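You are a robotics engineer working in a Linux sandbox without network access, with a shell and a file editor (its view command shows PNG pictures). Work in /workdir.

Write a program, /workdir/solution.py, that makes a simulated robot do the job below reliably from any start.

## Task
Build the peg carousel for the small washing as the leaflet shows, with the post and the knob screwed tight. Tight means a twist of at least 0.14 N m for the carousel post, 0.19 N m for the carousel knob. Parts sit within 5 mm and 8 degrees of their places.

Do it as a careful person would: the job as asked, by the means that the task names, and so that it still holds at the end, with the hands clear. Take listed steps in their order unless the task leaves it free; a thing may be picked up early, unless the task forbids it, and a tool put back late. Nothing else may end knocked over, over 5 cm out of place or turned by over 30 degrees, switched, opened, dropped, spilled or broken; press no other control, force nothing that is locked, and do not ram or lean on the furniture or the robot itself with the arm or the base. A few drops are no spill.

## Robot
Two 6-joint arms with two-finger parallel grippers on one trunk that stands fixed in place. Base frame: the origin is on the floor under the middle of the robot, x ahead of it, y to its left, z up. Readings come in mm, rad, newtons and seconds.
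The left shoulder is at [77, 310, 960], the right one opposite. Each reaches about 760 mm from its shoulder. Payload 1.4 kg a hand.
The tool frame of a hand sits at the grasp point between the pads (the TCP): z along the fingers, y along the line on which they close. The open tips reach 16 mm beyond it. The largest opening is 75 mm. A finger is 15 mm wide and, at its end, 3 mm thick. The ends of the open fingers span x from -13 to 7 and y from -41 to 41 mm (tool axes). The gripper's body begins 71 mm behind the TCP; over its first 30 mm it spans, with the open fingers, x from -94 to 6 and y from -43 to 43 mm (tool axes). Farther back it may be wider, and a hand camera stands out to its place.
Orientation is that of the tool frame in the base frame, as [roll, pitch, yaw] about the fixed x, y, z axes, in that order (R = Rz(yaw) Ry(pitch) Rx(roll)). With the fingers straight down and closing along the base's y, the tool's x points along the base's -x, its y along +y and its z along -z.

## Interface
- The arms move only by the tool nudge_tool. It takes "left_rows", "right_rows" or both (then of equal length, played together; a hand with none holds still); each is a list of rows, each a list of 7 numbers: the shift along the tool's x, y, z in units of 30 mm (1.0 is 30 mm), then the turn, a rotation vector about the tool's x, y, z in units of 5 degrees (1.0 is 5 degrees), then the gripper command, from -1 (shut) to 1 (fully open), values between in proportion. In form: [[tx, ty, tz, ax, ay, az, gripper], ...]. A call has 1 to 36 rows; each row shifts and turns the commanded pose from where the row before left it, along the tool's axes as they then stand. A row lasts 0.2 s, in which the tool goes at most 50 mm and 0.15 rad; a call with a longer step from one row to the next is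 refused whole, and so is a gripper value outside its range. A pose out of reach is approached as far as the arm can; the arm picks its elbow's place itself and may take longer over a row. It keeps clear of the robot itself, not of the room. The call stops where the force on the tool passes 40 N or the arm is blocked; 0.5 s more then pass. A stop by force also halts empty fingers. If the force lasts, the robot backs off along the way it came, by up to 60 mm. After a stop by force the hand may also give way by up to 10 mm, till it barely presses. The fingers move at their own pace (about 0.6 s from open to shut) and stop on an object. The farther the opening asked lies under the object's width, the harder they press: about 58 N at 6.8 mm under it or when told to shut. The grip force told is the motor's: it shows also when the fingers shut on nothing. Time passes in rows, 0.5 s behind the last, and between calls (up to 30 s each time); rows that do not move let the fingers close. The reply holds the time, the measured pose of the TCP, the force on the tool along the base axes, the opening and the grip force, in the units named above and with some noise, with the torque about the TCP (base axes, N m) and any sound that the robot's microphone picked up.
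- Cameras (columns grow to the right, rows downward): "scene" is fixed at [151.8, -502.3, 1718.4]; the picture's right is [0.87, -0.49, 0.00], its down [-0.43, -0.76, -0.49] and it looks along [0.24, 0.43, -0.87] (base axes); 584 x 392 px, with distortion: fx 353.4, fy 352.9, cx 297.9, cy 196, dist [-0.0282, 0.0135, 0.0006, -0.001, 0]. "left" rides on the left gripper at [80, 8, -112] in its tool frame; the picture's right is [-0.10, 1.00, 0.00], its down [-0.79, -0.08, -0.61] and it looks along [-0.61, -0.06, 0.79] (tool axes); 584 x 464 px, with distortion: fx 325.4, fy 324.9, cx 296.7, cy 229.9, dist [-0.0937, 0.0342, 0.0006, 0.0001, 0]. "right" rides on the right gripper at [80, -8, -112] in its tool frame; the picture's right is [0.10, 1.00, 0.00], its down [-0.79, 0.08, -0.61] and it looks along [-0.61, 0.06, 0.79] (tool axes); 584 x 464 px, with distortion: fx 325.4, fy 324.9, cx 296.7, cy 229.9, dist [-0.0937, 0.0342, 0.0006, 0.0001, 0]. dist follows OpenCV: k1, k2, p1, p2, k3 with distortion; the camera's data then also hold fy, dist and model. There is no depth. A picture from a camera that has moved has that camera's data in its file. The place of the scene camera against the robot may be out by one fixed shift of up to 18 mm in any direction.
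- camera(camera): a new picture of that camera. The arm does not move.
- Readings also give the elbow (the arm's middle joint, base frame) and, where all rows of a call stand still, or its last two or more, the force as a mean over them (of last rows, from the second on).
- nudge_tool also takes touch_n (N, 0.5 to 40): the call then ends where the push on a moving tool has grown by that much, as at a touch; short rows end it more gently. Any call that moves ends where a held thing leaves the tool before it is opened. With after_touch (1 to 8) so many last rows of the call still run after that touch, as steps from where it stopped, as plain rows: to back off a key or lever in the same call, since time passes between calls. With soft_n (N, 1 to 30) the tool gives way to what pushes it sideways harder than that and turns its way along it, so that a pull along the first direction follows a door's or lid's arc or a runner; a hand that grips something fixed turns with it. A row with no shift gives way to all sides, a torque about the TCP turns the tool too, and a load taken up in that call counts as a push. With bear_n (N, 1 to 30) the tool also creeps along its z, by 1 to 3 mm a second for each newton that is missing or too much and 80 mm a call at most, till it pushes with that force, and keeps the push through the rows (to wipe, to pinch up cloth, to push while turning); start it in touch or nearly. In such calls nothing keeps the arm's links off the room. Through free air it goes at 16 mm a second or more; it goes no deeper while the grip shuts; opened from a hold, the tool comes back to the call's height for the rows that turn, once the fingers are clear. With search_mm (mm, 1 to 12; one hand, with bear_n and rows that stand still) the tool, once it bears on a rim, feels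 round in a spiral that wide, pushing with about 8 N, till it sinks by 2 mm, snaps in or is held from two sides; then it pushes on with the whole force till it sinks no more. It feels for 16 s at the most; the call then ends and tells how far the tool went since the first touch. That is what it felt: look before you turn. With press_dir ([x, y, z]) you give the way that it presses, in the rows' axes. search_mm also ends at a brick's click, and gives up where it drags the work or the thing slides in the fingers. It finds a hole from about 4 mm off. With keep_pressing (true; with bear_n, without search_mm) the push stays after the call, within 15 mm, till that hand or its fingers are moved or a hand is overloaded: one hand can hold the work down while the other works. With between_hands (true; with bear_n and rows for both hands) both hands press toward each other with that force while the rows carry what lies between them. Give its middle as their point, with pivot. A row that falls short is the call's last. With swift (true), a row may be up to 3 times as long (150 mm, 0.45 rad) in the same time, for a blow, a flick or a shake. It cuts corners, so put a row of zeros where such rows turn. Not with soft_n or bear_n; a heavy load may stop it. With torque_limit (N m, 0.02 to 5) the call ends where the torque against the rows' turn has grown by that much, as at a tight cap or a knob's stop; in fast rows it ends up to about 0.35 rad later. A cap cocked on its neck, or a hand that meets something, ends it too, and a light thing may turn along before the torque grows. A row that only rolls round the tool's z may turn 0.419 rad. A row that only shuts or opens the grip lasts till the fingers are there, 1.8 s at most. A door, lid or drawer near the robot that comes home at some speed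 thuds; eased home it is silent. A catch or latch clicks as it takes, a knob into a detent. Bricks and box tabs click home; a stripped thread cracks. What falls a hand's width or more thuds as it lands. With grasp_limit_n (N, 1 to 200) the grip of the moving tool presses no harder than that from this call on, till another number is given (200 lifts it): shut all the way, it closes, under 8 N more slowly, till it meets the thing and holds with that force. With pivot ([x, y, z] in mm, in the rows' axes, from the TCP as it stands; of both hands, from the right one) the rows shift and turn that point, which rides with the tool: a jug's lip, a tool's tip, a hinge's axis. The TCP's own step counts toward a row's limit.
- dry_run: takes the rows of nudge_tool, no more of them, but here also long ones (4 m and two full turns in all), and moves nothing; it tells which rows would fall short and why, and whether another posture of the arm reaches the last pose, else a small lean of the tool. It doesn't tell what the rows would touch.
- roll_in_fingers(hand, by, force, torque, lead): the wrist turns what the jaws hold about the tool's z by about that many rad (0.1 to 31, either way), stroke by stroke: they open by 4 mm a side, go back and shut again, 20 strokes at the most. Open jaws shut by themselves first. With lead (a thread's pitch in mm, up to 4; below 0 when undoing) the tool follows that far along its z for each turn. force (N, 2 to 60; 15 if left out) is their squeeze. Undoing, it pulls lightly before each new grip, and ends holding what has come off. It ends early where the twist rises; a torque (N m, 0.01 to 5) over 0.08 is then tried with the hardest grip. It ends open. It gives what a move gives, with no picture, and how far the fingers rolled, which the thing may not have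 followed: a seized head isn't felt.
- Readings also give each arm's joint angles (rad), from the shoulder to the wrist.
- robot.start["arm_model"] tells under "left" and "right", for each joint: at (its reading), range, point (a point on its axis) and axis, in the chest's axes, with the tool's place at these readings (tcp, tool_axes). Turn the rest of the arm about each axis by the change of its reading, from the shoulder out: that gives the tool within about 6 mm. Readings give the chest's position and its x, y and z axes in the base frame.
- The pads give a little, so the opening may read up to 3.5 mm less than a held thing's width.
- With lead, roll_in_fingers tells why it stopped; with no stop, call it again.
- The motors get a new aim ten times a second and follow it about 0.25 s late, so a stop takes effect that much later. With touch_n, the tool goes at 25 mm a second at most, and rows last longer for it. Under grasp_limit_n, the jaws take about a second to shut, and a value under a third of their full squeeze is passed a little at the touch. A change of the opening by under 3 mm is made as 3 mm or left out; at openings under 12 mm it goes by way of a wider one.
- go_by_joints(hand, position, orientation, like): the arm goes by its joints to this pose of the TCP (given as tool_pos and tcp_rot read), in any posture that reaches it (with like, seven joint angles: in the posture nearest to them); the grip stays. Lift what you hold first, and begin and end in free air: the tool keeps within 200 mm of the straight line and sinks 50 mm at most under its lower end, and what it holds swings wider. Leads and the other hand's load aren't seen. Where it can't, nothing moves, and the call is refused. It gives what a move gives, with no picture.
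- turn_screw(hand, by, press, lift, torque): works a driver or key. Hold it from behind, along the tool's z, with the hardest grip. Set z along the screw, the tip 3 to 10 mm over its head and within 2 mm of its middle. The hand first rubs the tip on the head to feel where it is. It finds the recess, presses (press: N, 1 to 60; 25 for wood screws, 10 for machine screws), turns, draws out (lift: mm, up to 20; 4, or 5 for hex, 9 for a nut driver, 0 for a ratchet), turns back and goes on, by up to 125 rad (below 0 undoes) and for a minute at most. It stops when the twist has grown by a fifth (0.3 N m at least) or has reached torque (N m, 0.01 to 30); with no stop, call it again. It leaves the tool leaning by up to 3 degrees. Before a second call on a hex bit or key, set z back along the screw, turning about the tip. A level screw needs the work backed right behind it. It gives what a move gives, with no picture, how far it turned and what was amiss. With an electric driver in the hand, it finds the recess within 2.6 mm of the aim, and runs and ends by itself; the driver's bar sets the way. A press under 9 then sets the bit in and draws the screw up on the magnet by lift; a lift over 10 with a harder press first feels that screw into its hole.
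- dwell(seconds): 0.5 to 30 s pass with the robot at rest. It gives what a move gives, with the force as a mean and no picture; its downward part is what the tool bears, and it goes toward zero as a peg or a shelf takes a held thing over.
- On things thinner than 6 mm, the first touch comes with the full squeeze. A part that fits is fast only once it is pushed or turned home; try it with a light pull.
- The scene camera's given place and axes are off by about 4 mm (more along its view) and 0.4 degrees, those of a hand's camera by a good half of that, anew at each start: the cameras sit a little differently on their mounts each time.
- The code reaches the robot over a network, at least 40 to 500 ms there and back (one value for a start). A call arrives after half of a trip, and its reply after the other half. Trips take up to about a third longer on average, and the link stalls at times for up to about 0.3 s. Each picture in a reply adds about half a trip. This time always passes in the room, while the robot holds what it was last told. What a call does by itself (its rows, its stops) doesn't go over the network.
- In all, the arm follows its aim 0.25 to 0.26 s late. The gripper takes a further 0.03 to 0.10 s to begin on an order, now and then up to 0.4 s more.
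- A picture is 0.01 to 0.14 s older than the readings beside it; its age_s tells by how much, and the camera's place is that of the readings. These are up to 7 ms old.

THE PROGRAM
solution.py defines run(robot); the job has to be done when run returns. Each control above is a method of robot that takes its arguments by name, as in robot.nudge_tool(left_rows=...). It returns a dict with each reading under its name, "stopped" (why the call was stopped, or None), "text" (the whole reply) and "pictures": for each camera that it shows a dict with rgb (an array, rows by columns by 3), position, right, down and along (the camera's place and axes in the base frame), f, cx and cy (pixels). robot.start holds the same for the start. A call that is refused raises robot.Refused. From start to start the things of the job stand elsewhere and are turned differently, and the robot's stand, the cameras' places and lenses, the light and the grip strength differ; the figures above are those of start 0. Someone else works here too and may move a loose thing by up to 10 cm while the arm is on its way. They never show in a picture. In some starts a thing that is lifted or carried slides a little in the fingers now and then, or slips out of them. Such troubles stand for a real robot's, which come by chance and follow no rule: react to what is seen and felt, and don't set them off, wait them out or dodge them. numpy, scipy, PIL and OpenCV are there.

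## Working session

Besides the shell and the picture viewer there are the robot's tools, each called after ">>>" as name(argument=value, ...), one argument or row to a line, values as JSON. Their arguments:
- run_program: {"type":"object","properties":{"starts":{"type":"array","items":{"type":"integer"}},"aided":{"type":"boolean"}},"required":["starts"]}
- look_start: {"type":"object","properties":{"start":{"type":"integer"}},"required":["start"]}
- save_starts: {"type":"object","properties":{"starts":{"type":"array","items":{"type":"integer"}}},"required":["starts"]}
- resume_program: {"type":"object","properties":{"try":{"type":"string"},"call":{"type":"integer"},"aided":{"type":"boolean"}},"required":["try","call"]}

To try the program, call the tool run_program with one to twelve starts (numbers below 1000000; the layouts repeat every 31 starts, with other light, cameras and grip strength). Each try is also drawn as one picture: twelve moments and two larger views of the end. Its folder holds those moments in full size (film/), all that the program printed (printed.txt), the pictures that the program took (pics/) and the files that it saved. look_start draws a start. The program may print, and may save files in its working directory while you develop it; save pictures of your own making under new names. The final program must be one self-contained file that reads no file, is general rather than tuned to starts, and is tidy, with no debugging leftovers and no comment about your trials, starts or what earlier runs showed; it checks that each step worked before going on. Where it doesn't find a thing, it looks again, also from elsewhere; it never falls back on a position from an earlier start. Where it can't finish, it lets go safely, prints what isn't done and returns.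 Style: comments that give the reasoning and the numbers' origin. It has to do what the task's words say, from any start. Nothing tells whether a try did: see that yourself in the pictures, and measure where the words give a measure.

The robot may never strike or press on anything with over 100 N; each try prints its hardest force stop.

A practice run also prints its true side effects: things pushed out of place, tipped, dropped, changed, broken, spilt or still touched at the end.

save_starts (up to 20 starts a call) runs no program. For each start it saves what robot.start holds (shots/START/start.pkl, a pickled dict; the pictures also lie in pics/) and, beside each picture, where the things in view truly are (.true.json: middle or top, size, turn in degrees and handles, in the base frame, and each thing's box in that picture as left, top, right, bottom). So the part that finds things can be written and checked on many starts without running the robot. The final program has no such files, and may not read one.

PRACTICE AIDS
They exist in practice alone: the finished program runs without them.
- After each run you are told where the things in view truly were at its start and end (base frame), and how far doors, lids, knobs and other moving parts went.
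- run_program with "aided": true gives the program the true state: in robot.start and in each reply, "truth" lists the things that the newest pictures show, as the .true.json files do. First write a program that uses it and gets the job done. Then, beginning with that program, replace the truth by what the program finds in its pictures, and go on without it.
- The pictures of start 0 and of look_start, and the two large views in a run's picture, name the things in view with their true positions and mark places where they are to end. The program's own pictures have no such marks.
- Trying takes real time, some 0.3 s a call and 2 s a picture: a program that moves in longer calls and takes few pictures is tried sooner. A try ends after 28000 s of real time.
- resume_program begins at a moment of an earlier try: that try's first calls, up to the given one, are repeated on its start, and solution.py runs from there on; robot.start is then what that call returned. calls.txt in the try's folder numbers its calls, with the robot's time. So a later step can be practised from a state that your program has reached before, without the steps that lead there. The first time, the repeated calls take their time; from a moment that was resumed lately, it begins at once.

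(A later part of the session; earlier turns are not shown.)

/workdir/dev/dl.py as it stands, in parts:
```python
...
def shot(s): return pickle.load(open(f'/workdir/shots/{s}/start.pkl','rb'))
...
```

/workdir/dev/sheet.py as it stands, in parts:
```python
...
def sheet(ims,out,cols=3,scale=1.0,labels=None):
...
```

```bash
cd /workdir/dev; cat src/e_hands.py
```

```text
# ------------------------------------------------------------------------------------- hands

def read_pose(reply, side):
    return pose(Rotation.from_euler("xyz", reply[side + "_tcp_rot"]).as_matrix(), reply[side + "_tool_pos"])


def eased(n):
    """n fractions of a way that begins and ends slowly."""
    t = np.arange(1, n + 1) / n
    return t - 0.7 * np.sin(2 * np.pi * t) / (2 * np.pi)


class Room:
    """What one hand has to keep clear of: the table, the things, the trunk and the other arm."""
    # The trunk as dry_run shows it: a beam up to this x and z, and the shoulders and chest as balls on it.
    BEAM = np.array([150, 895])
    TRUNK = np.array([(60, y, z, 45) for y in (-300, 300) for z in (920, 960, 1000)] + [(0, 0, 930, 70), (0, 0, 1000, 70)])

    def __init__(self, hand, ignore=(), other=True):
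        self.world, self.side = hand.world, hand.side
        self.other = np.r_[self.TRUNK, hand.other.balls()] if other else self.TRUNK
        things = [t for t in self.world.things if t not in ignore and t.holder != self.side]
        self.bodies = [(t.shape, inv(self.world.place(t))) for t in things]

    def clearance(self, q, local):
        """The least gap (mm, up to 40) of an arm whose joints read q and whose hand is these balls."""
        T, points, axes = self.world.true_chain(self.side, q)
        links = link_balls(points, axes)
        centres, radii = np.r_[apply(T, local[:, :3]), links[:, :3]], np.r_[local[:, 3], links[:, 3]]
        gap = min(40.0, (centres[:, 2] - radii).min() - TABLE_Z,
                  (np.linalg.norm(np.maximum(centres[:, ::2] - self.BEAM, 0), axis=1) - radii).min(),
                  (cdist(centres, self.other[:, :3]) - radii[:, None] - self.other[:, 3]).min() - 10)
        for shape, back in self.bodies:
            p = apply(back, centres)
            near = np.linalg.norm(np.maximum(np.maximum(shape.low - p, p - shape.high), 0), axis=1) - radii < gap
            if near.any():
                gap = min(gap, (shape.distance(p[near]) - radii[near]).min())
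        return gap


class Hand:
    """One arm. Its poses are true ones; the filter's errors turn them into what has to be commanded."""
    LAG = np.array([0.12, 0.3, 0.25, 0.45, 0.5, 0.55]) * DEG  # friction leaves a joint so far behind
    # How far a joint has to come in one direction for its lag to be the same each time.
    RUN_UP = np.array([1.1, 1.2, 1.2, 1.6, 1.8, 2.0]) * DEG
    LEVERS = np.array([450, 450, 400, 250, 170, 100])  # mm that the hand goes for a rad of each joint

    def __init__(self, rig, side):
        self.rig, self.world, self.side = rig, rig.world, side
        self.command, self.sure = read_pose(rig.reply, side), False  # the robot's commanded pose
        self.asked = 75.0  # the opening that the fingers are told
        self.way = np.zeros(6)  # the way (-1 to 1) that each joint is told to lead
        self.bias, self.arrivals = np.zeros(6), 0  # what the arrivals at this place have taught

    @property
    def other(self):
        return self.rig.hands["left" if self.side == "right" else "right"]

    @property
    def held(self):
        return next((t for t in self.world.things if t.holder == self.side), None)

    def reading(self, name):
        return self.rig.reply[f"{self.side}_{name}"]

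    def tool(self):
        return self.world.tool(self.side)

    def joints(self, T):
        return self.world.joints_for(self.side, T)

    def reaches(self, T, spare=0.02):
        return self.world.joint_room(self.side, self.joints(T)) > spare

    def outline(self, opening=None, load=None):
        """The hand's balls and those of its load (shape, pose in the tool frame), in the tool frame."""
        balls = cached(hand_balls, round(self.reading("opening") if opening is None else opening))
        load = load or (self.held and (self.held.shape, self.held.T))
        return np.r_[balls, np.c_[apply(load[1], load[0].skin), np.zeros(len(load[0].skin))]] if load else balls

    def balls(self, q=None):
        T, points, axes = self.world.true_chain(self.side, self.world.joints[self.side] if q is None else q)
        local = self.outline()
        local = np.r_[local[local[:, 3] > 10], local[local[:, 3] <= 10][::6] + [0, 0, 0, 6]]
        return np.r_[np.c_[apply(T, local[:, :3]), local[:, 3]], link_balls(points, axes)]

    # Commands

    def send(self, path, **options):
        """Plays these joint angles, one for each row, and tells why the robot stopped, if it did."""
        poses, last = [], self.command
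        for q in path:
            poses += between(last, chain(self.side, q)[0], 46, 8)
            last = poses[-1]
        for first in range(0, len(poses), 36):
            rows = []
            for T in poses[first:first + 36]:
                step = to_step(inv(self.command) @ T)
                rows.append([float(v) for v in (*step[:3] / 30, *step[3:] / DEG / 5, self.asked / 37.5 - 1)])
                self.command = T
            reply = self.rig.call("nudge_tool", **{self.side + "_rows": rows}, **options)
            if reply["stopped"]:  # the robot then takes the measured pose for its command
                self.command, self.sure = read_pose(reply, self.side), False
                return reply["stopped"]
            if any(name.startswith(self.side + " hand out of reach") for name in reply):
                self.command = chain(self.side, self.world.joints[self.side] + self.bias + self.way * self.LAG)[0]
                self.sure = False
                raise Trouble("the arm fell short of a pose")
        return None

    def settle(self):
        """Rows are steps from the robot's command, which isn't told. After a stop it is set anew, in free air."""
        if not self.sure:
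            angles = Rotation.from_matrix(self.command[:3, :3]).as_euler("xyz")
            try:
                self.rig.call("go_by_joints", hand=self.side, position=self.command[:3, 3].tolist(),
                              orientation=angles.tolist(), like=self.reading("joint angles"))
                self.sure = True
            except self.rig.robot.Refused:
                pass

    def commanded(self):
        return joints_for(self.side, self.command)

    def run(self, corners, pace=32, **options):
        """Goes through these joint angles, slowing down at each; pace is the mean mm a row."""
        path, last = [], self.commanded()
        for q in corners:
            n = int(np.ceil(np.linalg.norm((q - last) * self.LEVERS) / pace + 0.01))
            path += [last + t * (q - last) for t in eased(n)]
            last = q
        return self.send(path, **options)

    def set_opening(self, opening, **options):
        self.asked = float(np.clip(opening, 0, 75))
        self.send([self.commanded()], **options)

    def glide(self, poses, **options):
        """Follows these poses, one for each row, with each joint told to lead by its friction's lag."""
        path, last = [], self.commanded() - self.bias - self.way * self.LAG
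        for T in poses:
            q = self.joints(T)
            self.way = np.clip(self.way + (q - last) / (0.15 * DEG), -1, 1)
            path.append(q + self.bias + self.way * self.LAG)
            last = q
        return self.send(path, **options)

    def aim(self):
        """The true pose that the command stands for."""
        return self.world.true_chain(self.side, self.commanded() - self.bias - self.way * self.LAG)[0]

    def slide(self, T, pace=12, **options):
        return self.glide(between(self.aim(), T, pace, pace / 3), **options)

    def arrive(self, T, onward=-UP, point=(0, 0, 0), within=0.5, tries=3):
        """Brings a point of the tool frame to its place at T; a try scatters by about 0.5 mm.

        Each try takes the same run-up, in the way that each joint will go on (onward), and adds a
        share of what was missing the last time.
        """
        q = self.joints(T)
        ahead = self.joints(moved(T, 5 * onward)) - q
        self.way = np.where(np.abs(ahead) > 0.03 * DEG, np.sign(ahead), np.where(self.way < 0, -1.0, 1.0))
        for _ in range(tries):
            aim = q + self.bias + self.way * self.LAG
            if self.send([aim - self.way * self.RUN_UP * k for k in (1, 1, 0.5, 0.15, 0)]):
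                raise Trouble("the hand met something")
            self.arrivals += 1
            gain = max(1 / self.arrivals, 0.4)
            self.bias = np.clip(self.bias + gain * (q - self.world.joints[self.side]), -2 * DEG, 2 * DEG)
            miss = np.linalg.norm((apply(self.tool(), point) - apply(T, point)) * [1, 1, 0.4])
            if miss < within:
                break
        return miss

    # Ways through the room

    def route(self, goal, local, room):
        """The corners of a clear way to these joint angles: the shortest over poses higher up and farther in."""
        nodes = [self.world.joints[self.side], goal]
        ends = [self.world.true_chain(self.side, q)[0] for q in nodes]
        gaps = [room.clearance(q, local) for q in nodes]
        for T, up, inward in itertools.product(ends, (0, 35, 80, 140, 220), (-50, 0, 50, 110, 190)):
            out = (T[:3, 3] - BASES[self.side]) * [1, 1, 0]
            radius = np.linalg.norm(out)
            for pitch in (0, 15, 30, 45) if radius - inward > 170 else ():
                q = self.joints(pose(rot(np.cross(out, UP) / radius * pitch * DEG) @ T[:3, :3],
                                     T[:3, 3] + up * UP - inward * out / radius))
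                if self.world.joint_room(self.side, q) > 0.03:
                    nodes += [q] if room.clearance(q, local) > 14 else []
                    break

        def clear(a, b):
            n = int(np.linalg.norm((b - a) * self.LEVERS) / 14) + 2
            for t in sorted(np.arange(1, n) / n, key=lambda t: abs(t - 0.5)):
                q = a + t * (b - a)
                # 14 mm cover the arm's lag and swing; near its ends the way may be as tight as they are.
                needed = min(14, *(g - 1 + 0.15 * np.linalg.norm((q - e) * self.LEVERS) for g, e in zip(gaps, nodes)))
                if room.clearance(q, local) < needed:
                    return False
            return True

        cost, checked = cdist(np.array(nodes) * self.LEVERS, np.array(nodes) * self.LEVERS) + 40, set()
        while True:
            length, before = dijkstra(cost, indices=1, return_predecessors=True)
            if np.isinf(length[0]):
                return None
            path = [0]
            while path[-1] != 1:
                path.append(before[path[-1]])
            for edge in zip(path, path[1:]):
                if edge not in checked and not clear(*(nodes[i] for i in edge)):
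                    cost[edge] = cost[edge[::-1]] = np.inf
                    break
                checked.add(edge)
            else:
                return [nodes[i] for i in path[1:]]

    def travel(self, T, opening=None):
        """Goes to T by a clear way; the fingers take the opening on the way."""
        widest = max(self.reading("opening"), opening or 0)
        local = np.r_[self.outline(), self.outline(widest)] if widest > self.reading("opening") + 3 else self.outline()
        corners = self.route(self.joints(T), local, Room(self)) if self.reaches(T, 0) else None
        if corners is None:
            raise NoWay("there is no clear way for the hand")
        if opening is not None:
            self.asked = opening
        self.settle()
        self.way, self.bias, self.arrivals = np.zeros(6), np.zeros(6), 0
        if self.run(corners):
            raise Trouble("the hand met something")


class Rig:
    """The robot's two hands and cameras, with the filter that is fed by them."""

    def __init__(self, robot):
        self.robot, self.reply = robot, robot.start
        mounts = {s: inv(read_pose(self.reply, s)) @ Picture(self.reply["pictures"][s]).given for s in BASES}
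        self.world = World(mounts, {s: joints_for(s, read_pose(self.reply, s)) for s in BASES})
        self.hands = {side: Hand(self, side) for side in BASES}

    def call(self, name, **arguments):
        self.reply = getattr(self.robot, name)(**arguments)
        for side in BASES:
            self.world.follow(side, joints_for(side, read_pose(self.reply, side)))
        return self.reply

    def openings(self):
        return {side: hand.reading("opening") for side, hand in self.hands.items()}

    def shoot(self, hand):
        picture = Picture(self.robot.camera(camera=hand.side)["pictures"][hand.side])
        self.world.follow(hand.side, joints_for(hand.side, picture.given @ inv(self.world.mounts[hand.side])))
        return picture

    def look(self, hand, *focus):
        """Takes a picture and fits the fingers, then the things in focus and the largest others."""
        picture = self.shoot(hand)
        self.world.see(picture, hand.side, self.openings(), focus)
        return picture
```

```bash
cd /workdir/dev; cat src/f_moves.py src/g_job.py
```

```text
# --------------------------------------------------------------------------- taking and fitting

# For each round part: the width that is gripped, the height (on the part) of the fingers' lowest
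# corner, and how far beyond the TCP the pads meet the part's axis.
ROUND_GRIPS = {"foot": (6.2, 24.8, 12.5), "post": (14, 162, 2), "hub": (24, 29, 8), "disc": (36, 4.5, 12),
               "knob": (34, 3, 9), "peg": (21, 48.5, 10)}
DISH_SLANT = 24.4  # its wall goes out by 10 mm in 22 mm


def round_grip(kind, heading, pitch):
    _, floor, depth = ROUND_GRIPS[kind]
    return at(z=floor + (16 - depth) * np.cos(pitch * DEG) + 6 * np.sin(pitch * DEG)) @ pointing(heading, pitch) @ at(z=-depth)


class Grasp:
    """A hand's pose T in a part's frame, the width that it meets there and how wide it opens for it.

    Where the hand can only get there leaning, it comes at the pose first; the pads then turn the part true.
    """

    def __init__(self, T, width, cost, first=None):
        self.T, self.width, self.cost, self.opening = T, width, cost, width + 16
        self.first = T if first is None else first


def grasps(thing):
    """The ways to take a part. Steep hands see more and hang their camera higher."""
    if thing.kind == "arm":
        for heading, x, pitch, lean in itertools.product((0, 180), (-15, 10), range(-20, 51, 10), (0, -6, 6, -12, 12)):
            T, first = (at(x, 0, 28) @ pointing(heading, pitch) @ at(z=-8) for _ in range(2))
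            yield Grasp(T, 9.7, abs(pitch) + 5 * abs(lean) + x / 5, at(z=28) @ turn(x=lean) @ at(z=-28) @ T)
        return
    for pitch, heading in itertools.product(range(0, 61, 10), range(0, 360, 15)):
        if thing.kind == "dish":
            for s in (-1, 1):
                T = at(yaw=heading) @ at(0, s * 61.5, 15.5) @ turn(x=-s * DISH_SLANT) @ pointing(0, pitch) @ at(z=-11)
                yield Grasp(T, 2.9, pitch)
        else:
            yield Grasp(round_grip(thing.kind, heading, pitch), ROUND_GRIPS[thing.kind][0], pitch)


def strain(hand, poses):
    """A cost that grows towards the joints' ends, infinite out of reach: the worst of some tool poses (or arrays)."""
    q = hand.world.rough_joints(hand.side, np.array(poses))
    room = hand.world.joint_room(hand.side, q)
    return np.where(room > 0.04, 2 / np.maximum(room, 0.04) + 8 * q[..., 5] ** 2 + 15 * q[..., 4] ** 2, np.inf).max(0)


class Mover:
    """Takes parts and fits them onto or into others."""
    STAND_OFF = 32  # mm that a hand stays back along its fingers before it takes and after it lets go

    def __init__(self, robot):
        self.rig = Rig(robot)
        self.world, self.hands = self.rig.world, self.rig.hands

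    def plan(self, things, lift, targets, drop, hands=None):
        """The easiest (hand, thing, grasp, index of the target) that is in reach and clear at both ends.

        The thing is drawn up by lift, and comes down by drop onto one of targets: poses in the base frame.
        """
        options = []
        back = at(z=-self.STAND_OFF)
        for hand, thing in itertools.product(hands or self.hands.values(), things):
            for grasp in grasps(thing):
                T = thing.T @ grasp.first
                cost = grasp.cost + strain(hand, (T, T @ back, raised(T, lift)))
                for k, P in enumerate(targets if cost < np.inf else ()):
                    options.append((cost + strain(hand, (raised(P @ grasp.T, drop), P @ grasp.T)), hand, thing, grasp, k, P))
        verdicts, rooms = {}, {}

        def clear(hand, thing, grasp, P, height):
            key = hand.side, thing, grasp, P.tobytes()
            if key not in verdicts:
                room = rooms.setdefault((hand.side, thing), Room(hand, [thing], other=False))
                T, local = P @ (grasp.first if P is thing.T else grasp.T), cached(hand_balls, round(grasp.opening))
                verdicts[key] = all(room.clearance(hand.joints(pose), local) > 0.5
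                                    for pose in (T, T @ back, raised(T, height / 2), raised(T, height)))
            return verdicts[key]

        for cost, hand, thing, grasp, k, P in sorted((o for o in options if o[0] < np.inf), key=lambda o: o[0]):
            if clear(hand, thing, grasp, thing.T, lift) and clear(hand, thing, grasp, raised(P, 3), drop):
                return hand, thing, grasp, k
        raise Trouble(f"no hand can carry the {things[0].kind}")

    def grip(self, hand, thing, grasp):
        hand.travel(thing.T @ grasp.first @ at(z=-self.STAND_OFF), grasp.opening + 4)
        self.rig.look(hand, thing)
        if not thing.sight:
            raise Trouble(f"the {thing.kind} isn't where it was")
        hand.asked = grasp.opening
        hand.arrive(thing.T @ grasp.first @ at(z=-20), hand.tool()[:3, 2], within=1, tries=2)
        self.rig.look(hand, thing)
        hand.slide(thing.T @ grasp.first)
        hand.set_opening(0)
        if abs(hand.reading("opening") - grasp.width + 1) > 3.2:
            raise Trouble(f"the fingers missed the {thing.kind}")
        thing.T = thing.T @ grasp.first @ inv(grasp.T)
        self.world.take(thing, hand.side, spread(0.7, 1.5))

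    def let_go(self, hand, opening):
        hand.set_opening(opening)
        hand.slide(hand.tool() @ at(z=-self.STAND_OFF))

    def align(self, hand, eye, parent, seat, height, point=(0, 0, 0), within=0.35):
        """Brings the held part that high over its seat, till a picture shows its point within the bound."""
        thing = hand.held
        for _ in range(5):
            hand.arrive(parent.T @ raised(seat, height) @ inv(thing.T), point=apply(thing.T, point), within=0.8 * within)
            self.rig.look(eye, parent, thing)
            miss = self.miss(thing, parent, seat, point)
            if np.hypot(miss[0], miss[1]) < within:
                break
        return miss

    def miss(self, thing, parent, seat, point=(0, 0, 0)):
        """Where a part's point is, from where it would be if the part were seated."""
        return apply(inv(parent.T @ seat) @ self.world.place(thing), point) - point

    def watch(self, hand, point, distance=190, heading=None, pitch=15, skip=(), sweep=()):
        """Brings a hand's camera to where it sees a point from about that distance, heading and pitch.

        It keeps away from the headings in skip and from the poses in sweep, which the other hand will take.
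        """
        room, local, mount = Room(hand), hand.outline(75), self.world.mount(hand.side)
        room.other = np.concatenate([room.other] + [hand.other.balls(hand.other.joints(T)) for T in sweep])
        radial = bearing(point - BASES[hand.side])
        options = []
        for turned, tipped, far, angle in itertools.product(range(-90, 91, 15), range(0, 51, 10), (1, 1.25, 1.6, 2.2), (15, 30)):
            R = pointing(radial + turned, tipped)
            seen = mount[:3, 3] + far * distance * np.array([-np.sin(angle * DEG), 0, np.cos(angle * DEG)])
            T = at(*point) @ R @ at(*-seen)
            off = abs(wrap(radial + turned - (radial if heading is None else heading)))
            if not any(abs(wrap(radial + turned - h)) < 25 for h in skip):
                options.append((strain(hand, [T]) + 0.6 * off + 0.7 * abs(tipped + angle - 20 - pitch) + 70 * far, T))
        for cost, T in sorted((o for o in options if o[0] < np.inf), key=lambda o: o[0]):
            if room.clearance(hand.joints(T), local) > 16:
                try:
                    hand.travel(T, 75)
                    return bearing(T[:3, 2] - T[:3, 0])
                except NoWay:
                    continue
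        raise Trouble("no camera can get a view")

    def drag_foot(self, hand, goal):
        """Slides the foot by its stud. It takes about 12 N, at which the soft arm trails by some 50 mm."""
        foot = self.world.one("foot")
        goal = at(*goal[:2], TABLE_Z, yaw_of(foot.T))
        _, _, grasp, _ = self.plan([foot], 5, [goal], 5, [hand])
        self.grip(hand, foot, grasp)
        aim = self.world.place(foot)
        for _ in range(6):
            rest = (goal[:3, 3] - self.world.place(foot)[:3, 3]) * [1, 1, 0]
            if np.linalg.norm(rest) < 8:
                break
            aim = moved(aim, rest)
            hand.slide(raised(aim, 10) @ grasp.T, 10)
        for _ in range(2):
            hand.slide(at(*self.world.place(foot)[:2, 3], TABLE_Z, yaw_of(foot.T if not foot.holder else self.world.place(foot))) @ grasp.T, 10)
        P = self.world.place(foot)
        self.world.reset(foot, at(*P[:2, 3], TABLE_Z, yaw_of(P)), spread([3, 3, 0.05], [0.03, 0.03, 0.01]))
        self.let_go(hand, 30)
        self.rig.look(hand, foot)

    def plan_strokes(self, thing):
        """The hand, pitch and headings (falling, as a screw is tightened) of the longest clear stroke."""
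        best = (0,)
        centre, local = at(*self.world.place(thing)[:3, 3]), cached(hand_balls, ROUND_GRIPS[thing.kind][0] + 14)
        for hand, pitch in itertools.product(self.hands.values(), range(0, 51, 5)):
            room = Room(hand, [thing], other=False)
            headings = bearing(centre[:3, 3] - BASES[hand.side]) + np.arange(90, -91, -6)

            def free(heading):
                T = centre @ round_grip(thing.kind, heading, pitch)
                return strain(hand, (T, raised(T, 4), raised(T, -7))) < np.inf and room.clearance(hand.joints(T), local) > 0.5

            for usable, run in itertools.groupby(headings, free):
                run = list(run)
                if usable and len(run) - pitch / 10 > best[0]:
                    best = (len(run) - pitch / 10, hand, pitch, run)
        if best[0] < 2:
            raise Trouble(f"no hand can turn the {thing.kind}")
        return best[1:]


# ----------------------------------------------------------------------------------- the job

# For each part: how far it is drawn up to come free, how high over its seat it can be carried in, and
# how high over its seat the close fit begins.
HEIGHTS = {"dish": (30, 30, 4), "post": (55, 22, 2), "hub": (25, 72, 52), "arm": (35, 36, 22), "disc": (20, 34, 10),
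           "knob": (25, 22, 2), "peg": (38, 62, 50)}
LEADS = {"arm": (TENON_X, 0, 0)}  # the point that goes in first, where that isn't the origin


class Builder(Mover):
    """The steps of the leaflet."""

    def park(self, hand):
        """Takes a hand out of the other's way, to its own side."""
        s = 1 if hand.side == "left" else -1
        T = pose(pointing(s * 20, 10)[:3, :3], (270, s * 400, 1000))
        if apart(hand.tool(), T) > 40:
            hand.travel(T, 75)

    def seats(self, kind):
        """The part that takes this kind, and the free places on it."""
        world = self.world
        if kind == "arm":
            hub = world.one("hub")
            places = [(hub, T @ at(-TENON_X, 0, 4)) for T in SOCKETS]
        elif kind == "peg":
            places = [(arm, at(EYE_X, 0, -16, yaw)) for arm in world.all("arm") for yaw in (0, 180)]
        else:
            parent, z = {"dish": ("foot", 20), "post": ("foot", 30), "hub": ("post", 150), "disc": ("hub", 38),
                         "knob": ("post", 208)}[kind]
            places = [(world.one(parent), at(z=z, yaw=yaw)) for yaw in range(0, 360, 15)]
        return [(parent, T) for parent, T in places if all(apart(parent.T @ T, t.T) > 20 for t in world.all(kind, fitted=True))]

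    def mount(self, kind):
        lift, drop, rim = HEIGHTS[kind]
        seats = self.seats(kind)
        hand, thing, grasp, k = self.plan(self.world.all(kind, fitted=False), lift, [p.T @ T for p, T in seats], drop)
        parent, seat = seats[k]
        note(kind, hand.side, "grasp cost", grasp.cost, "seat", k)
        self.park(hand.other)
        self.grip(hand, thing, grasp)
        hand.slide(raised(hand.tool(), lift), 7)
        self.world.loosen([thing], spread(0.5, 1.5), np.eye(4))
        self.rig.look(hand)
        note("in hand", to_step(grasp.T @ thing.T) / [1, 1, 1, DEG, DEG, DEG])
        hand.travel(parent.T @ raised(seat, drop) @ inv(thing.T))
        self.rig.look(hand, parent)
        eye = hand
        if kind == "post":
            eye, heading = hand.other, None
            for _ in range(2):
                heading = self.watch(eye, parent.T[:3, 3] + 55 * UP, 200, skip=[] if heading is None else [heading])
                self.rig.look(eye, parent, thing)
        self.insert(hand, eye, parent, seat, rim)
        self.world.seat(thing, parent, seat, spread([0.5, 0.5, 0.4], [0.7, 1.5, 1.5 if kind in ("arm", "peg") else 0.01 if kind != "hub" else 2]))
        thing.fitted = True
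        self.let_go(hand, grasp.opening)
        self.rig.look(hand, thing, parent)
        note("after", to_step(inv(parent.T @ seat) @ thing.T) / [1, 1, 1, DEG, DEG, DEG])

    def insert(self, hand, eye, parent, seat, rim):
        thing, point = hand.held, LEADS.get(hand.held.kind, (0, 0, 0))

        def lower(height, pace):
            hand.slide(parent.T @ raised(seat, height) @ inv(thing.T), pace)
            self.rig.look(eye, parent, thing)
            miss = self.miss(thing, parent, seat, point)
            note("lowered to", height, miss, hand.reading("contact_force"))
            return miss

        for _ in range(5):
            note("aligned", self.align(hand, eye, parent, seat, rim + 3, point, 0.4 if thing.kind in ("arm", "peg", "disc") else 0.9))
            if parent.sight is False or thing.sight is False:
                raise Trouble(f"the {thing.kind} or its place can't be made out")
            if rim < 6 or lower(rim - 5, 3)[2] < rim - 2.2:
                miss = lower(-1.5, 5)
                if miss[2] < 1.2 and np.hypot(miss[0], miss[1]) < 2:
                    return
            hand.slide(parent.T @ raised(seat, rim + 5) @ inv(thing.T), 5)
        raise Trouble(f"the {thing.kind} doesn't go in")

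    def screw(self, thing):
        hand, pitch, headings = self.plan_strokes(thing)
        note("strokes", hand.side, pitch, headings[0], headings[-1])
        self.park(hand.other)
        width = ROUND_GRIPS[thing.kind][0]

        def grasp(heading):
            return at(*thing.T[:3, 3]) @ round_grip(thing.kind, heading, pitch)

        def stroke(start, end, step, **options):
            return hand.glide([grasp(h) for h in np.linspace(start, end, 2 + int(abs(end - start) / step))], **options)

        def heading():
            return start + wrap(bearing(np.cross(hand.tool()[:3, 1], UP)) - start)

        start = headings[len(headings) // 2]
        hand.travel(raised(grasp(start), 4), 75)
        self.rig.look(hand, thing)
        hand.asked = width + 14
        hand.arrive(grasp(start), tries=2)
        turned = 0
        while turned < 8 * 360:
            stroke(heading(), headings[0], 6)
            hand.set_opening(0)
            while stroke(heading(), headings[-1], 4, torque_limit=0.12):
                for ahead in (3, 5, 7):
                    aim = heading() - 3 if ahead == 3 else aim - 2
                    hand.glide([grasp(aim)] * 4)
                    note("proof", aim - heading(), hand.reading("ft_torque"), hand.reading("contact_force"))
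                    if hand.reading("ft_torque")[2] > 0.3:
                        note("tight after", turned + headings[0] - heading())
                        hand.glide([grasp(heading())] * 2)
                        hand.set_opening(75)
                        self.world.shaken(3)
                        self.rig.look(hand, thing)
                        return
            turned += headings[0] - headings[-1]
            note("stroke", turned, hand.reading("ft_torque"), hand.reading("opening"))
            hand.set_opening(width + 14)
            hand.settle()
            self.world.loosen([thing], spread([0.05, 0.05, 0.5], 0.01), motion=at(z=-(headings[0] - headings[-1]) / 360 * (turned < 6 * 360)))
            self.world.shaken(1.5)
            self.rig.look(hand, thing)
            note("height", thing.T[:3, 3])
        raise Trouble(f"the {thing.kind} doesn't get tight")


def note(*words):
    pass
```

```bash
cd /workdir/dev; cat hz.py dl.py feas.py ov.py lg.sh ed.py build.py; cat ../solution.py; ls ../runs | tail -30; ls ../shots/0 ../shots/0/pics
```

```text
"""dev harness: call counting, checkpoints, logs"""
import os, traceback
from dl import *
class Counted:
    def __init__(s,robot,n=0): s.rb=robot; s.start=robot.start; s.Refused=robot.Refused; s.n=n; s.truth=robot.start.get('truth'); s.pics=0; s.t=robot.start.get('time_s',0)
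    def __getattr__(s,name):
        f=getattr(s.rb,name)
        def g(**k):
            s.n+=1; r=f(**k)
            if r.get('truth'): s.truth=r['truth']
            if name=='camera': s.pics+=1
            s.t=r.get('time_s',s.t)
            extra=[l for l in r.get('text','').split('\n') if l and not l.startswith(('left_','right_','time_s','chest','truth','left joints','right joints'))]
            if name!='camera' and (extra or r.get('stopped')): log('TEXT',extra,'| stopped' if r.get('stopped') else '')
            return r
        return g
LOG=[None]; RB=[None]; LOOKS=[]
def log(*a):
    if LOG[0] is None: LOG[0]=open('log.txt','w')
    print('[%d %.0fs]'%(RB[0].n,RB[0].t) if RB[0] else '',*a,file=LOG[0],flush=True)
def say(*a): log(*a); print(*a)
_fit=World.fit; _see=World.see; FITS=[]
def fit(s,picture,side,thing,others,*a,**k):
    f=_fit(s,picture,side,thing,others,*a,**k)
    if f.count>=12: FITS.append('%s%s %.2f%s/%.1f'%((thing.kind[:5] if thing else 'fing'),'*' if thing and thing.holder else '',f.quality,'' if f.colour>.6 else '(c%.1f)'%f.colour,np.linalg.norm(f.step[:3])))
    return f
def see(s,picture,side,openings,*a,**k):
    FITS.clear(); r=_see(s,picture,side,openings,*a,**k)
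    if RB[0]:
        log('look',len(LOOKS),side,' '.join(FITS)); back=inv(s.tool(side)@s.mount(side))
        LOOKS.append(dict(pic=RB[0].pics,side=side,open=dict(openings),tools={h:back@s.tool(h) for h in BASES},things=[(t.kind,back@s.place(t)) for t in s.things],lens=(picture.focal,picture.centre,picture.dist)))
        cv2.imwrite('look%03d.png'%(len(LOOKS)-1),picture.rgb[...,::-1]); pickle.dump(LOOKS,open('looks.pkl','wb'))
    return r
World.fit=fit; World.see=see
def checkpoint(obj,name):
    rig=getattr(obj,'rig',obj); rb=rig.robot; rig.robot=None
    pickle.dump((obj,rb.n),open('ck_%s.pkl'%name,'wb')); rig.robot=rb; log('CHECKPOINT',name,rb.n)
def begin(robot,ck=None):
    if ck:
        obj,n=pickle.load(open(ck,'rb')); RB[0]=Counted(robot,n); rig=getattr(obj,'rig',obj); rig.robot=RB[0]
        for t in rig.world.things: t.shape=SHAPES[t.kind]
        for h in rig.hands.values(): h.__dict__.setdefault('sure',False)
        return obj
    RB[0]=Counted(robot); return RB[0]
def compare(world,kinds=None):
    out=[]
    for k,T,t in truth_poses(RB[0].truth or []):
        if kinds and k not in kinds or not world.all(k): continue
        c=lambda th:apply(world.place(th),(th.shape.low+th.shape.high)/2)
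        th=min(world.all(k),key=lambda th:np.linalg.norm(c(th)-t['centre']))
        out.append('%s %s tilt %s yaw %s d%s'%(k,np.array(t['centre']),t['tilt'],t['yaw'],(c(th)-t['centre']).round(1)))
    return '; '.join(out)
_arr=Hand.arrive
def arrive(s,T,*a,**k):
    q=s.joints(T); es=[]; send=s.send
    def snd(*a,**k):
        r=send(*a,**k); es.append(' '.join('%5.2f'%v for v in (q-s.world.joints[s.side])/DEG)); return r
    s.send=snd
    try: m=_arr(s,T,*a,**k)
    finally: del s.send
    log('arrive',s.side,'%.2f'%m,(q/DEG).round(0),s.way,' | '.join(es)); return m
Hand.arrive=arrive
def st(h): return '%s p%s op %.1f F%s M%s'%(h.side,h.tool()[:3,3].round(1),h.reading('opening'),h.reading('contact_force'),h.reading('ft_torque'))
def deg(s): return (s*[1,1,1,1/DEG,1/DEG,1/DEG]).round(2)

def _note(*a): log(*[np.round(x,2) if isinstance(x,(np.ndarray,float)) else x for x in a])
prog.note=_note
def survey(M):
    W=M.world; seed(W,RB[0].truth)
    for h in M.hands.values():
        for hd,p in ((0,0),(35 if h.side=='right' else -35,25)):
            c=W.one('arm tray' if h.side=='left' else 'peg tray').T[:3,3]
            h.travel(pose(pointing(hd,p)[:3,:3],[c[0]-120,c[1],1000 if h.side=='right' else 960])); M.rig.look(h)
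def steps(M,names):
    W=M.world
    for i,n in enumerate(names.split()):
        log('=====',n)
        try:
            if n.startswith('screw'): M.screw(W.one(n[5:]))
            else:
                try: M.mount(n.rstrip('0123456789'))
                except Trouble as e:
                    if "isn't where" not in str(e): raise
                    say(e)
                    for th in W.things:
                        c=[T for k,T,t in truth_poses(RB[0].truth) if k==th.kind and not any(apart(T,o.T)<8 for o in W.all(k))]
                        if th.sight is False and c: W.reset(th,c[0],spread([1,1,.05],[.03,.03,1]))
                    M.mount(n.rstrip('0123456789'))
        except Exception: say(n,traceback.format_exc()[-400:]); checkpoint(M,'fail'); return
        log(compare(W,[n.rstrip('0123456789'),'foot'])[:600]); checkpoint(M,n)
"""dev helpers: truth -> things, overlays"""
import pickle, json, time, sys
import numpy as np, cv2
import prog
from prog import *
from sheet import sheet
np.set_printoptions(precision=2,suppress=True,linewidth=170)
KIND={'carousel foot':'foot','drip dish':'dish','carousel hub':'hub','carousel arm':'arm','hanging peg':'peg','clamp disc':'disc','carousel knob':'knob','carousel post':'post'}
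def truth_poses(things):
    out=[]
    for t in things:
        k=KIND.get(t['name'])
        if k: out.append((k,at(t['centre'][0],t['centre'][1],t['foot_top_z'][0],t['yaw']),t))
    return out
def seed(world,things,sig=0.5):
    P=truth_poses(things); flat=lambda mm,d:spread([mm,mm,0.05],[0.03,0.03,d])
    for k,T,t in P:
        if k in ('knob','post'): continue
        if t['tilt']>45:
            T=at(*t['centre'],t['yaw'])@turn(x=90)@at(z=-17); world.add(k,T,spread(2,5))
        else: world.add(k,T,flat(sig,0.7))
    hub=world.one('hub').T; tray=world.add('peg tray',hub@at(-68,99),flat(1,0.7))
    post=world.add('post',tray.T@POST_HOLDER,spread([1.5,1.5,.1],[1,1,.01]))
    arms=[a for a in world.all('arm') if tilt_of(a.T)<5]; far=max(arms,key=lambda a:a.T[0,3])
    world.add('knob',far.T@at(-1.6,49.4),flat(2,.01))
    world.add('arm tray',far.T@inv(ARM_RESTS[-1]),flat(1.5,1))
def overlay(pic,bodies,k=2,hands=2,flip=True):
    im=cv2.resize(pic.rgb[...,::-1],None,fx=k,fy=k,interpolation=cv2.INTER_CUBIC)
    for i,(s,T) in enumerate(bodies):
        if not len(s.points) and not len(s.cones): continue
        p,_=seen_edges(pic,s,T,bodies[:i]+bodies[i+1:] if len(s.corners) else [])
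        if len(p):
            for u in (pic.pixels(apply(T,p))+.5)*k-.5: cv2.circle(im,(int(u[0]*16),int(u[1]*16)),10,(0,0,255),-1,cv2.LINE_AA,4)
    return im[::-1,::-1].copy() if flip else im
def read_pose(r,side): return pose(Rotation.from_euler('xyz',r[side+'_tcp_rot']).as_matrix(),r[side+'_tool_pos'])
def shot(s): return pickle.load(open(f'/workdir/shots/{s}/start.pkl','rb'))
def shot_truth(s): return json.load(open(f'/workdir/shots/{s}/pics/000_scene.true.json'))['things']
from dl import *
class H:
    def __init__(s,W,side): s.world=W; s.side=side
def world(s):
    W=World({k:np.eye(4) for k in BASES},{k:np.zeros(6) for k in BASES}); seed(W,shot_truth(s))
    for k in BASES: W.errors[k][3]=OFF*DEG
    return W
OFF=3
G={}
def gr(t):
    if t.kind not in G:
        g=list(grasps(t)); G[t.kind]=np.array([x.first for x in g]),np.array([x.T for x in g]),np.array([x.cost for x in g])
    return G[t.kind]
back=at(z=-32)
def pick(h,t):
    F,T,c=gr(t); P=t.T@F; return c+strain(h,(P,P@back,at(z=HEIGHTS[t.kind][0])@P))
def put(h,t,S):
    F,T,c=gr(t); P=np.array(S)[:,None]@T; return strain(h,(P,at(z=HEIGHTS[t.kind][1])@P))
Z={'dish':20,'post':30,'hub':174,'disc':212,'knob':232}
def evaluate(W,xy,yaw=0,picks=None):
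    hs=[H(W,s) for s in BASES]; out={}; F=at(*xy,755)
    for k,z in Z.items():
        t=W.one(k); c=[(picks[h.side,t]+put(h,t,[F@at(z=z,yaw=y) for y in range(0,360,30)])).min() for h in hs]; out[k]=min(c)
    A=[F@at(z=178,yaw=yaw+60*k)@at(86.5) for k in range(6)]
    for k,S in (('arm',A),('peg',[a@at(EYE_X,0,-16,y) for a in A for y in (0,180)])):
        ts=[t for t in W.all(k) if tilt_of(t.T)<20]; P={h.side:put(h,ts[0],S) for h in hs}
        C=np.array([np.min([(picks[h.side,t]+P[h.side]).min(1) for h in hs],0) for t in ts])
        out[k]=C if k=='arm' else C.reshape(len(ts),6,2).min(2)
    return out
from scipy.optimize import linear_sum_assignment as lsa
def match(C):
    C=np.minimum(C,1e4); i,j=lsa(C**2); return C[i,j].max()
if __name__=='__main__':
  for s in range(31):
    W=world(s); picks={(side,t):pick(H(W,side),t) for side in BASES for t in W.things if t.kind in HEIGHTS}
    hub=W.one('hub').T; ay=W.one('arm tray').T[1,3]; res=[]
    for x in range(300,521,40):
        for y in np.arange(hub[1,3]+202+85,ay-169-84,30):
            if x<hub[0,3]-5: continue
            o=evaluate(W,(x,y),0,picks); best=[]
            for yaw in (0,20,40):
                o=evaluate(W,(x,y),yaw,picks) if yaw else o
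                best.append((max(match(o['arm']),match(o['peg'])),match(o['arm']),match(o['peg'])))
            b=min(best); one=max(o[k] for k in Z)
            res.append((max(one,b[0]),x,round(y),[round(min(o[k],999)) for k in Z],round(min(b[1],999)),round(min(b[2],999)),round(min(max(x[0] for x in best),999)),'spin',round(min(999,o['arm'].min(1).max())),round(min(999,o['peg'].min(1).max()))))
    res.sort(key=lambda r:r[0]); print(s,hub[:2,3],round(ay),sum(r[0]<999 for r in res),len(res),res[0][1:] if res else None)
"""python ov.py RUN out cols scale ids... ; id may be N or N:x,y,w (crop in upright picture); prefix r for raw"""
from dl import *
import glob
run=glob.glob('/workdir/runs/%s*'%sys.argv[1])[0]; L=pickle.load(open(run+'/looks.pkl','rb')); ims=[]; sc=float(sys.argv[3])
for a in sys.argv[4:]:
    raw=a[0]=='r'; a=a.lstrip('r'); i=int(a.split(':')[0]); i%=len(L); l=L[i]; f,c,d=l['lens']
    P=Picture(dict(rgb=cv2.imread(run+'/look%03d.png'%i)[...,::-1].copy(),f=f[0],fy=f[1],cx=c[0],cy=c[1],dist=d,right=[1,0,0],down=[0,1,0],along=[0,0,1],position=[0,0,0]))
    B=[] if raw else [(hand_outline(l['open'][h]),l['tools'][h]) for h in BASES]+[(SHAPES[k],T) for k,T in l['things']]
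    if B: B.append((finger_edges(l['open'][l['side']]),l['tools'][l['side']]))
    if ':' in a:
        x,y,w=map(int,a.split(':')[1].split(',')); k=max(1,round(584*sc/w)); im=overlay(P,B,k); h=w*464//584
        x=min(max(x-w//2,0),584-w); y=min(max(y-h//2,0),464-h); im=im[k*y:k*(y+h),k*x:k*(x+w)]
    else: im=overlay(P,B,2)
    ims.append(cv2.resize(im,(int(584*sc),int(464*sc)),interpolation=cv2.INTER_AREA))
sheet(ims,'/workdir/v/a.png',int(sys.argv[2]),1,sys.argv[4:])
#!/bin/bash
# lg.sh RUN [from-pattern] [to-pattern] ; LOOK=1 shows looks
f=$(ls -d /workdir/runs/$1*)/log.txt
sed -n "/${2:-.}/,/${3:-ZZZZ}/p" $f | { if [ -z "$LOOK" ]; then grep -v "\] look\|\] arrive\|CHECKPOINT"; else sed 's/\(arrive [a-z]* [0-9.]* \[[^]]*\]\).*/\1/'; fi; } | cut -c1-${W:-170}
def sub(p,*pairs):
    p='/workdir/dev/src/'+p; s=open(p).read()
    for a,b in zip(pairs[::2],pairs[1::2]):
        assert s.count(a)>=1,a; s=s.replace(a,b)
    open(p,'w').write(s)
def cut(p,a,b,new):
    p='/workdir/dev/src/'+p; s=open(p).read(); i=s.index(a); j=s.index(b,i) if b else len(s)
    open(p,'w').write(s[:i]+new+s[j:])
import glob,sys
s=''.join(open(f).read() for f in sorted(glob.glob('/workdir/dev/src/*.py')))
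open('/workdir/dev/prog.py','w').write(s)
import sys; sys.path.insert(0,'/workdir/dev')
from hz import *
def run(robot):
    M=Builder(begin(robot)); W=M.world; L,R=M.hands['left'],M.hands['right']; survey(M)
    hub=W.one('hub').T
    M.drag_foot(L,(hub[0,3]+15,hub[1,3]+350)); say(compare(W,['foot']))
    steps(M,'dish post screwpost hub arm1 arm2 arm3')
003_start0
004_start0
005_start22
006_start0
007_start0
007_start5
007_start9
008_start6
008_start9
009_start0
010_start0
011_start0
012_start22
013_start0
014_start0
015_start0
016_start0
017_start0
018_start0
019_start0
020_start0
021_start0
022_start0
023_start0
024_start0
025_start0
026_start0
../shots/0:
pics
start.pkl

../shots/0/pics:
000_left.json
000_left.png
000_left.true.json
000_right.json
000_right.png
000_right.true.json
000_scene.json
000_scene.png
000_scene.true.json
```

View /workdir/start0/pics/000_scene.png

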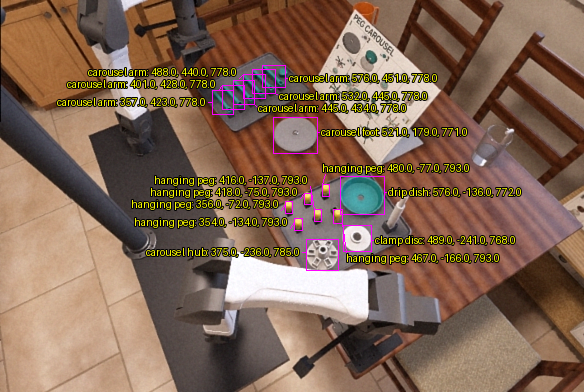

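```bash
cd /workdir/dev; cat sheet.py; python3 -c "
from dl import *
ims=[]
for s in (0,2,9):
    p=shot(s)['pictures']
    ims+=[p[k]['rgb'][::-1,::-1,::-1] for k in ('left','right')]
sheet(ims,'/workdir/v/a.png',2,0.9)
"
```

```text
import sys,cv2,numpy as np
def sheet(ims,out,cols=3,scale=1.0,labels=None):
    ims=[cv2.resize(i,None,fx=scale,fy=scale,interpolation=cv2.INTER_CUBIC if scale>1 else cv2.INTER_AREA) for i in ims]
    h=max(i.shape[0] for i in ims); w=max(i.shape[1] for i in ims)
    rows=(len(ims)+cols-1)//cols
    S=np.zeros((rows*h,cols*w,3),np.uint8)
    for k,i in enumerate(ims):
        i=i.copy()
        if labels: cv2.putText(i,str(labels[k]),(3,14),0,0.5,(0,255,255),1,cv2.LINE_AA)
        S[k//cols*h:k//cols*h+i.shape[0],k%cols*w:k%cols*w+i.shape[1]]=i
    cv2.imwrite(out,S)
if __name__=='__main__':
    out,cols,scale=sys.argv[1],int(sys.argv[2]),float(sys.argv[3])
    fs=sys.argv[4:]
    sheet([cv2.imread(f) for f in fs],out,cols,scale,[f.split('/')[-1] for f in fs])
```

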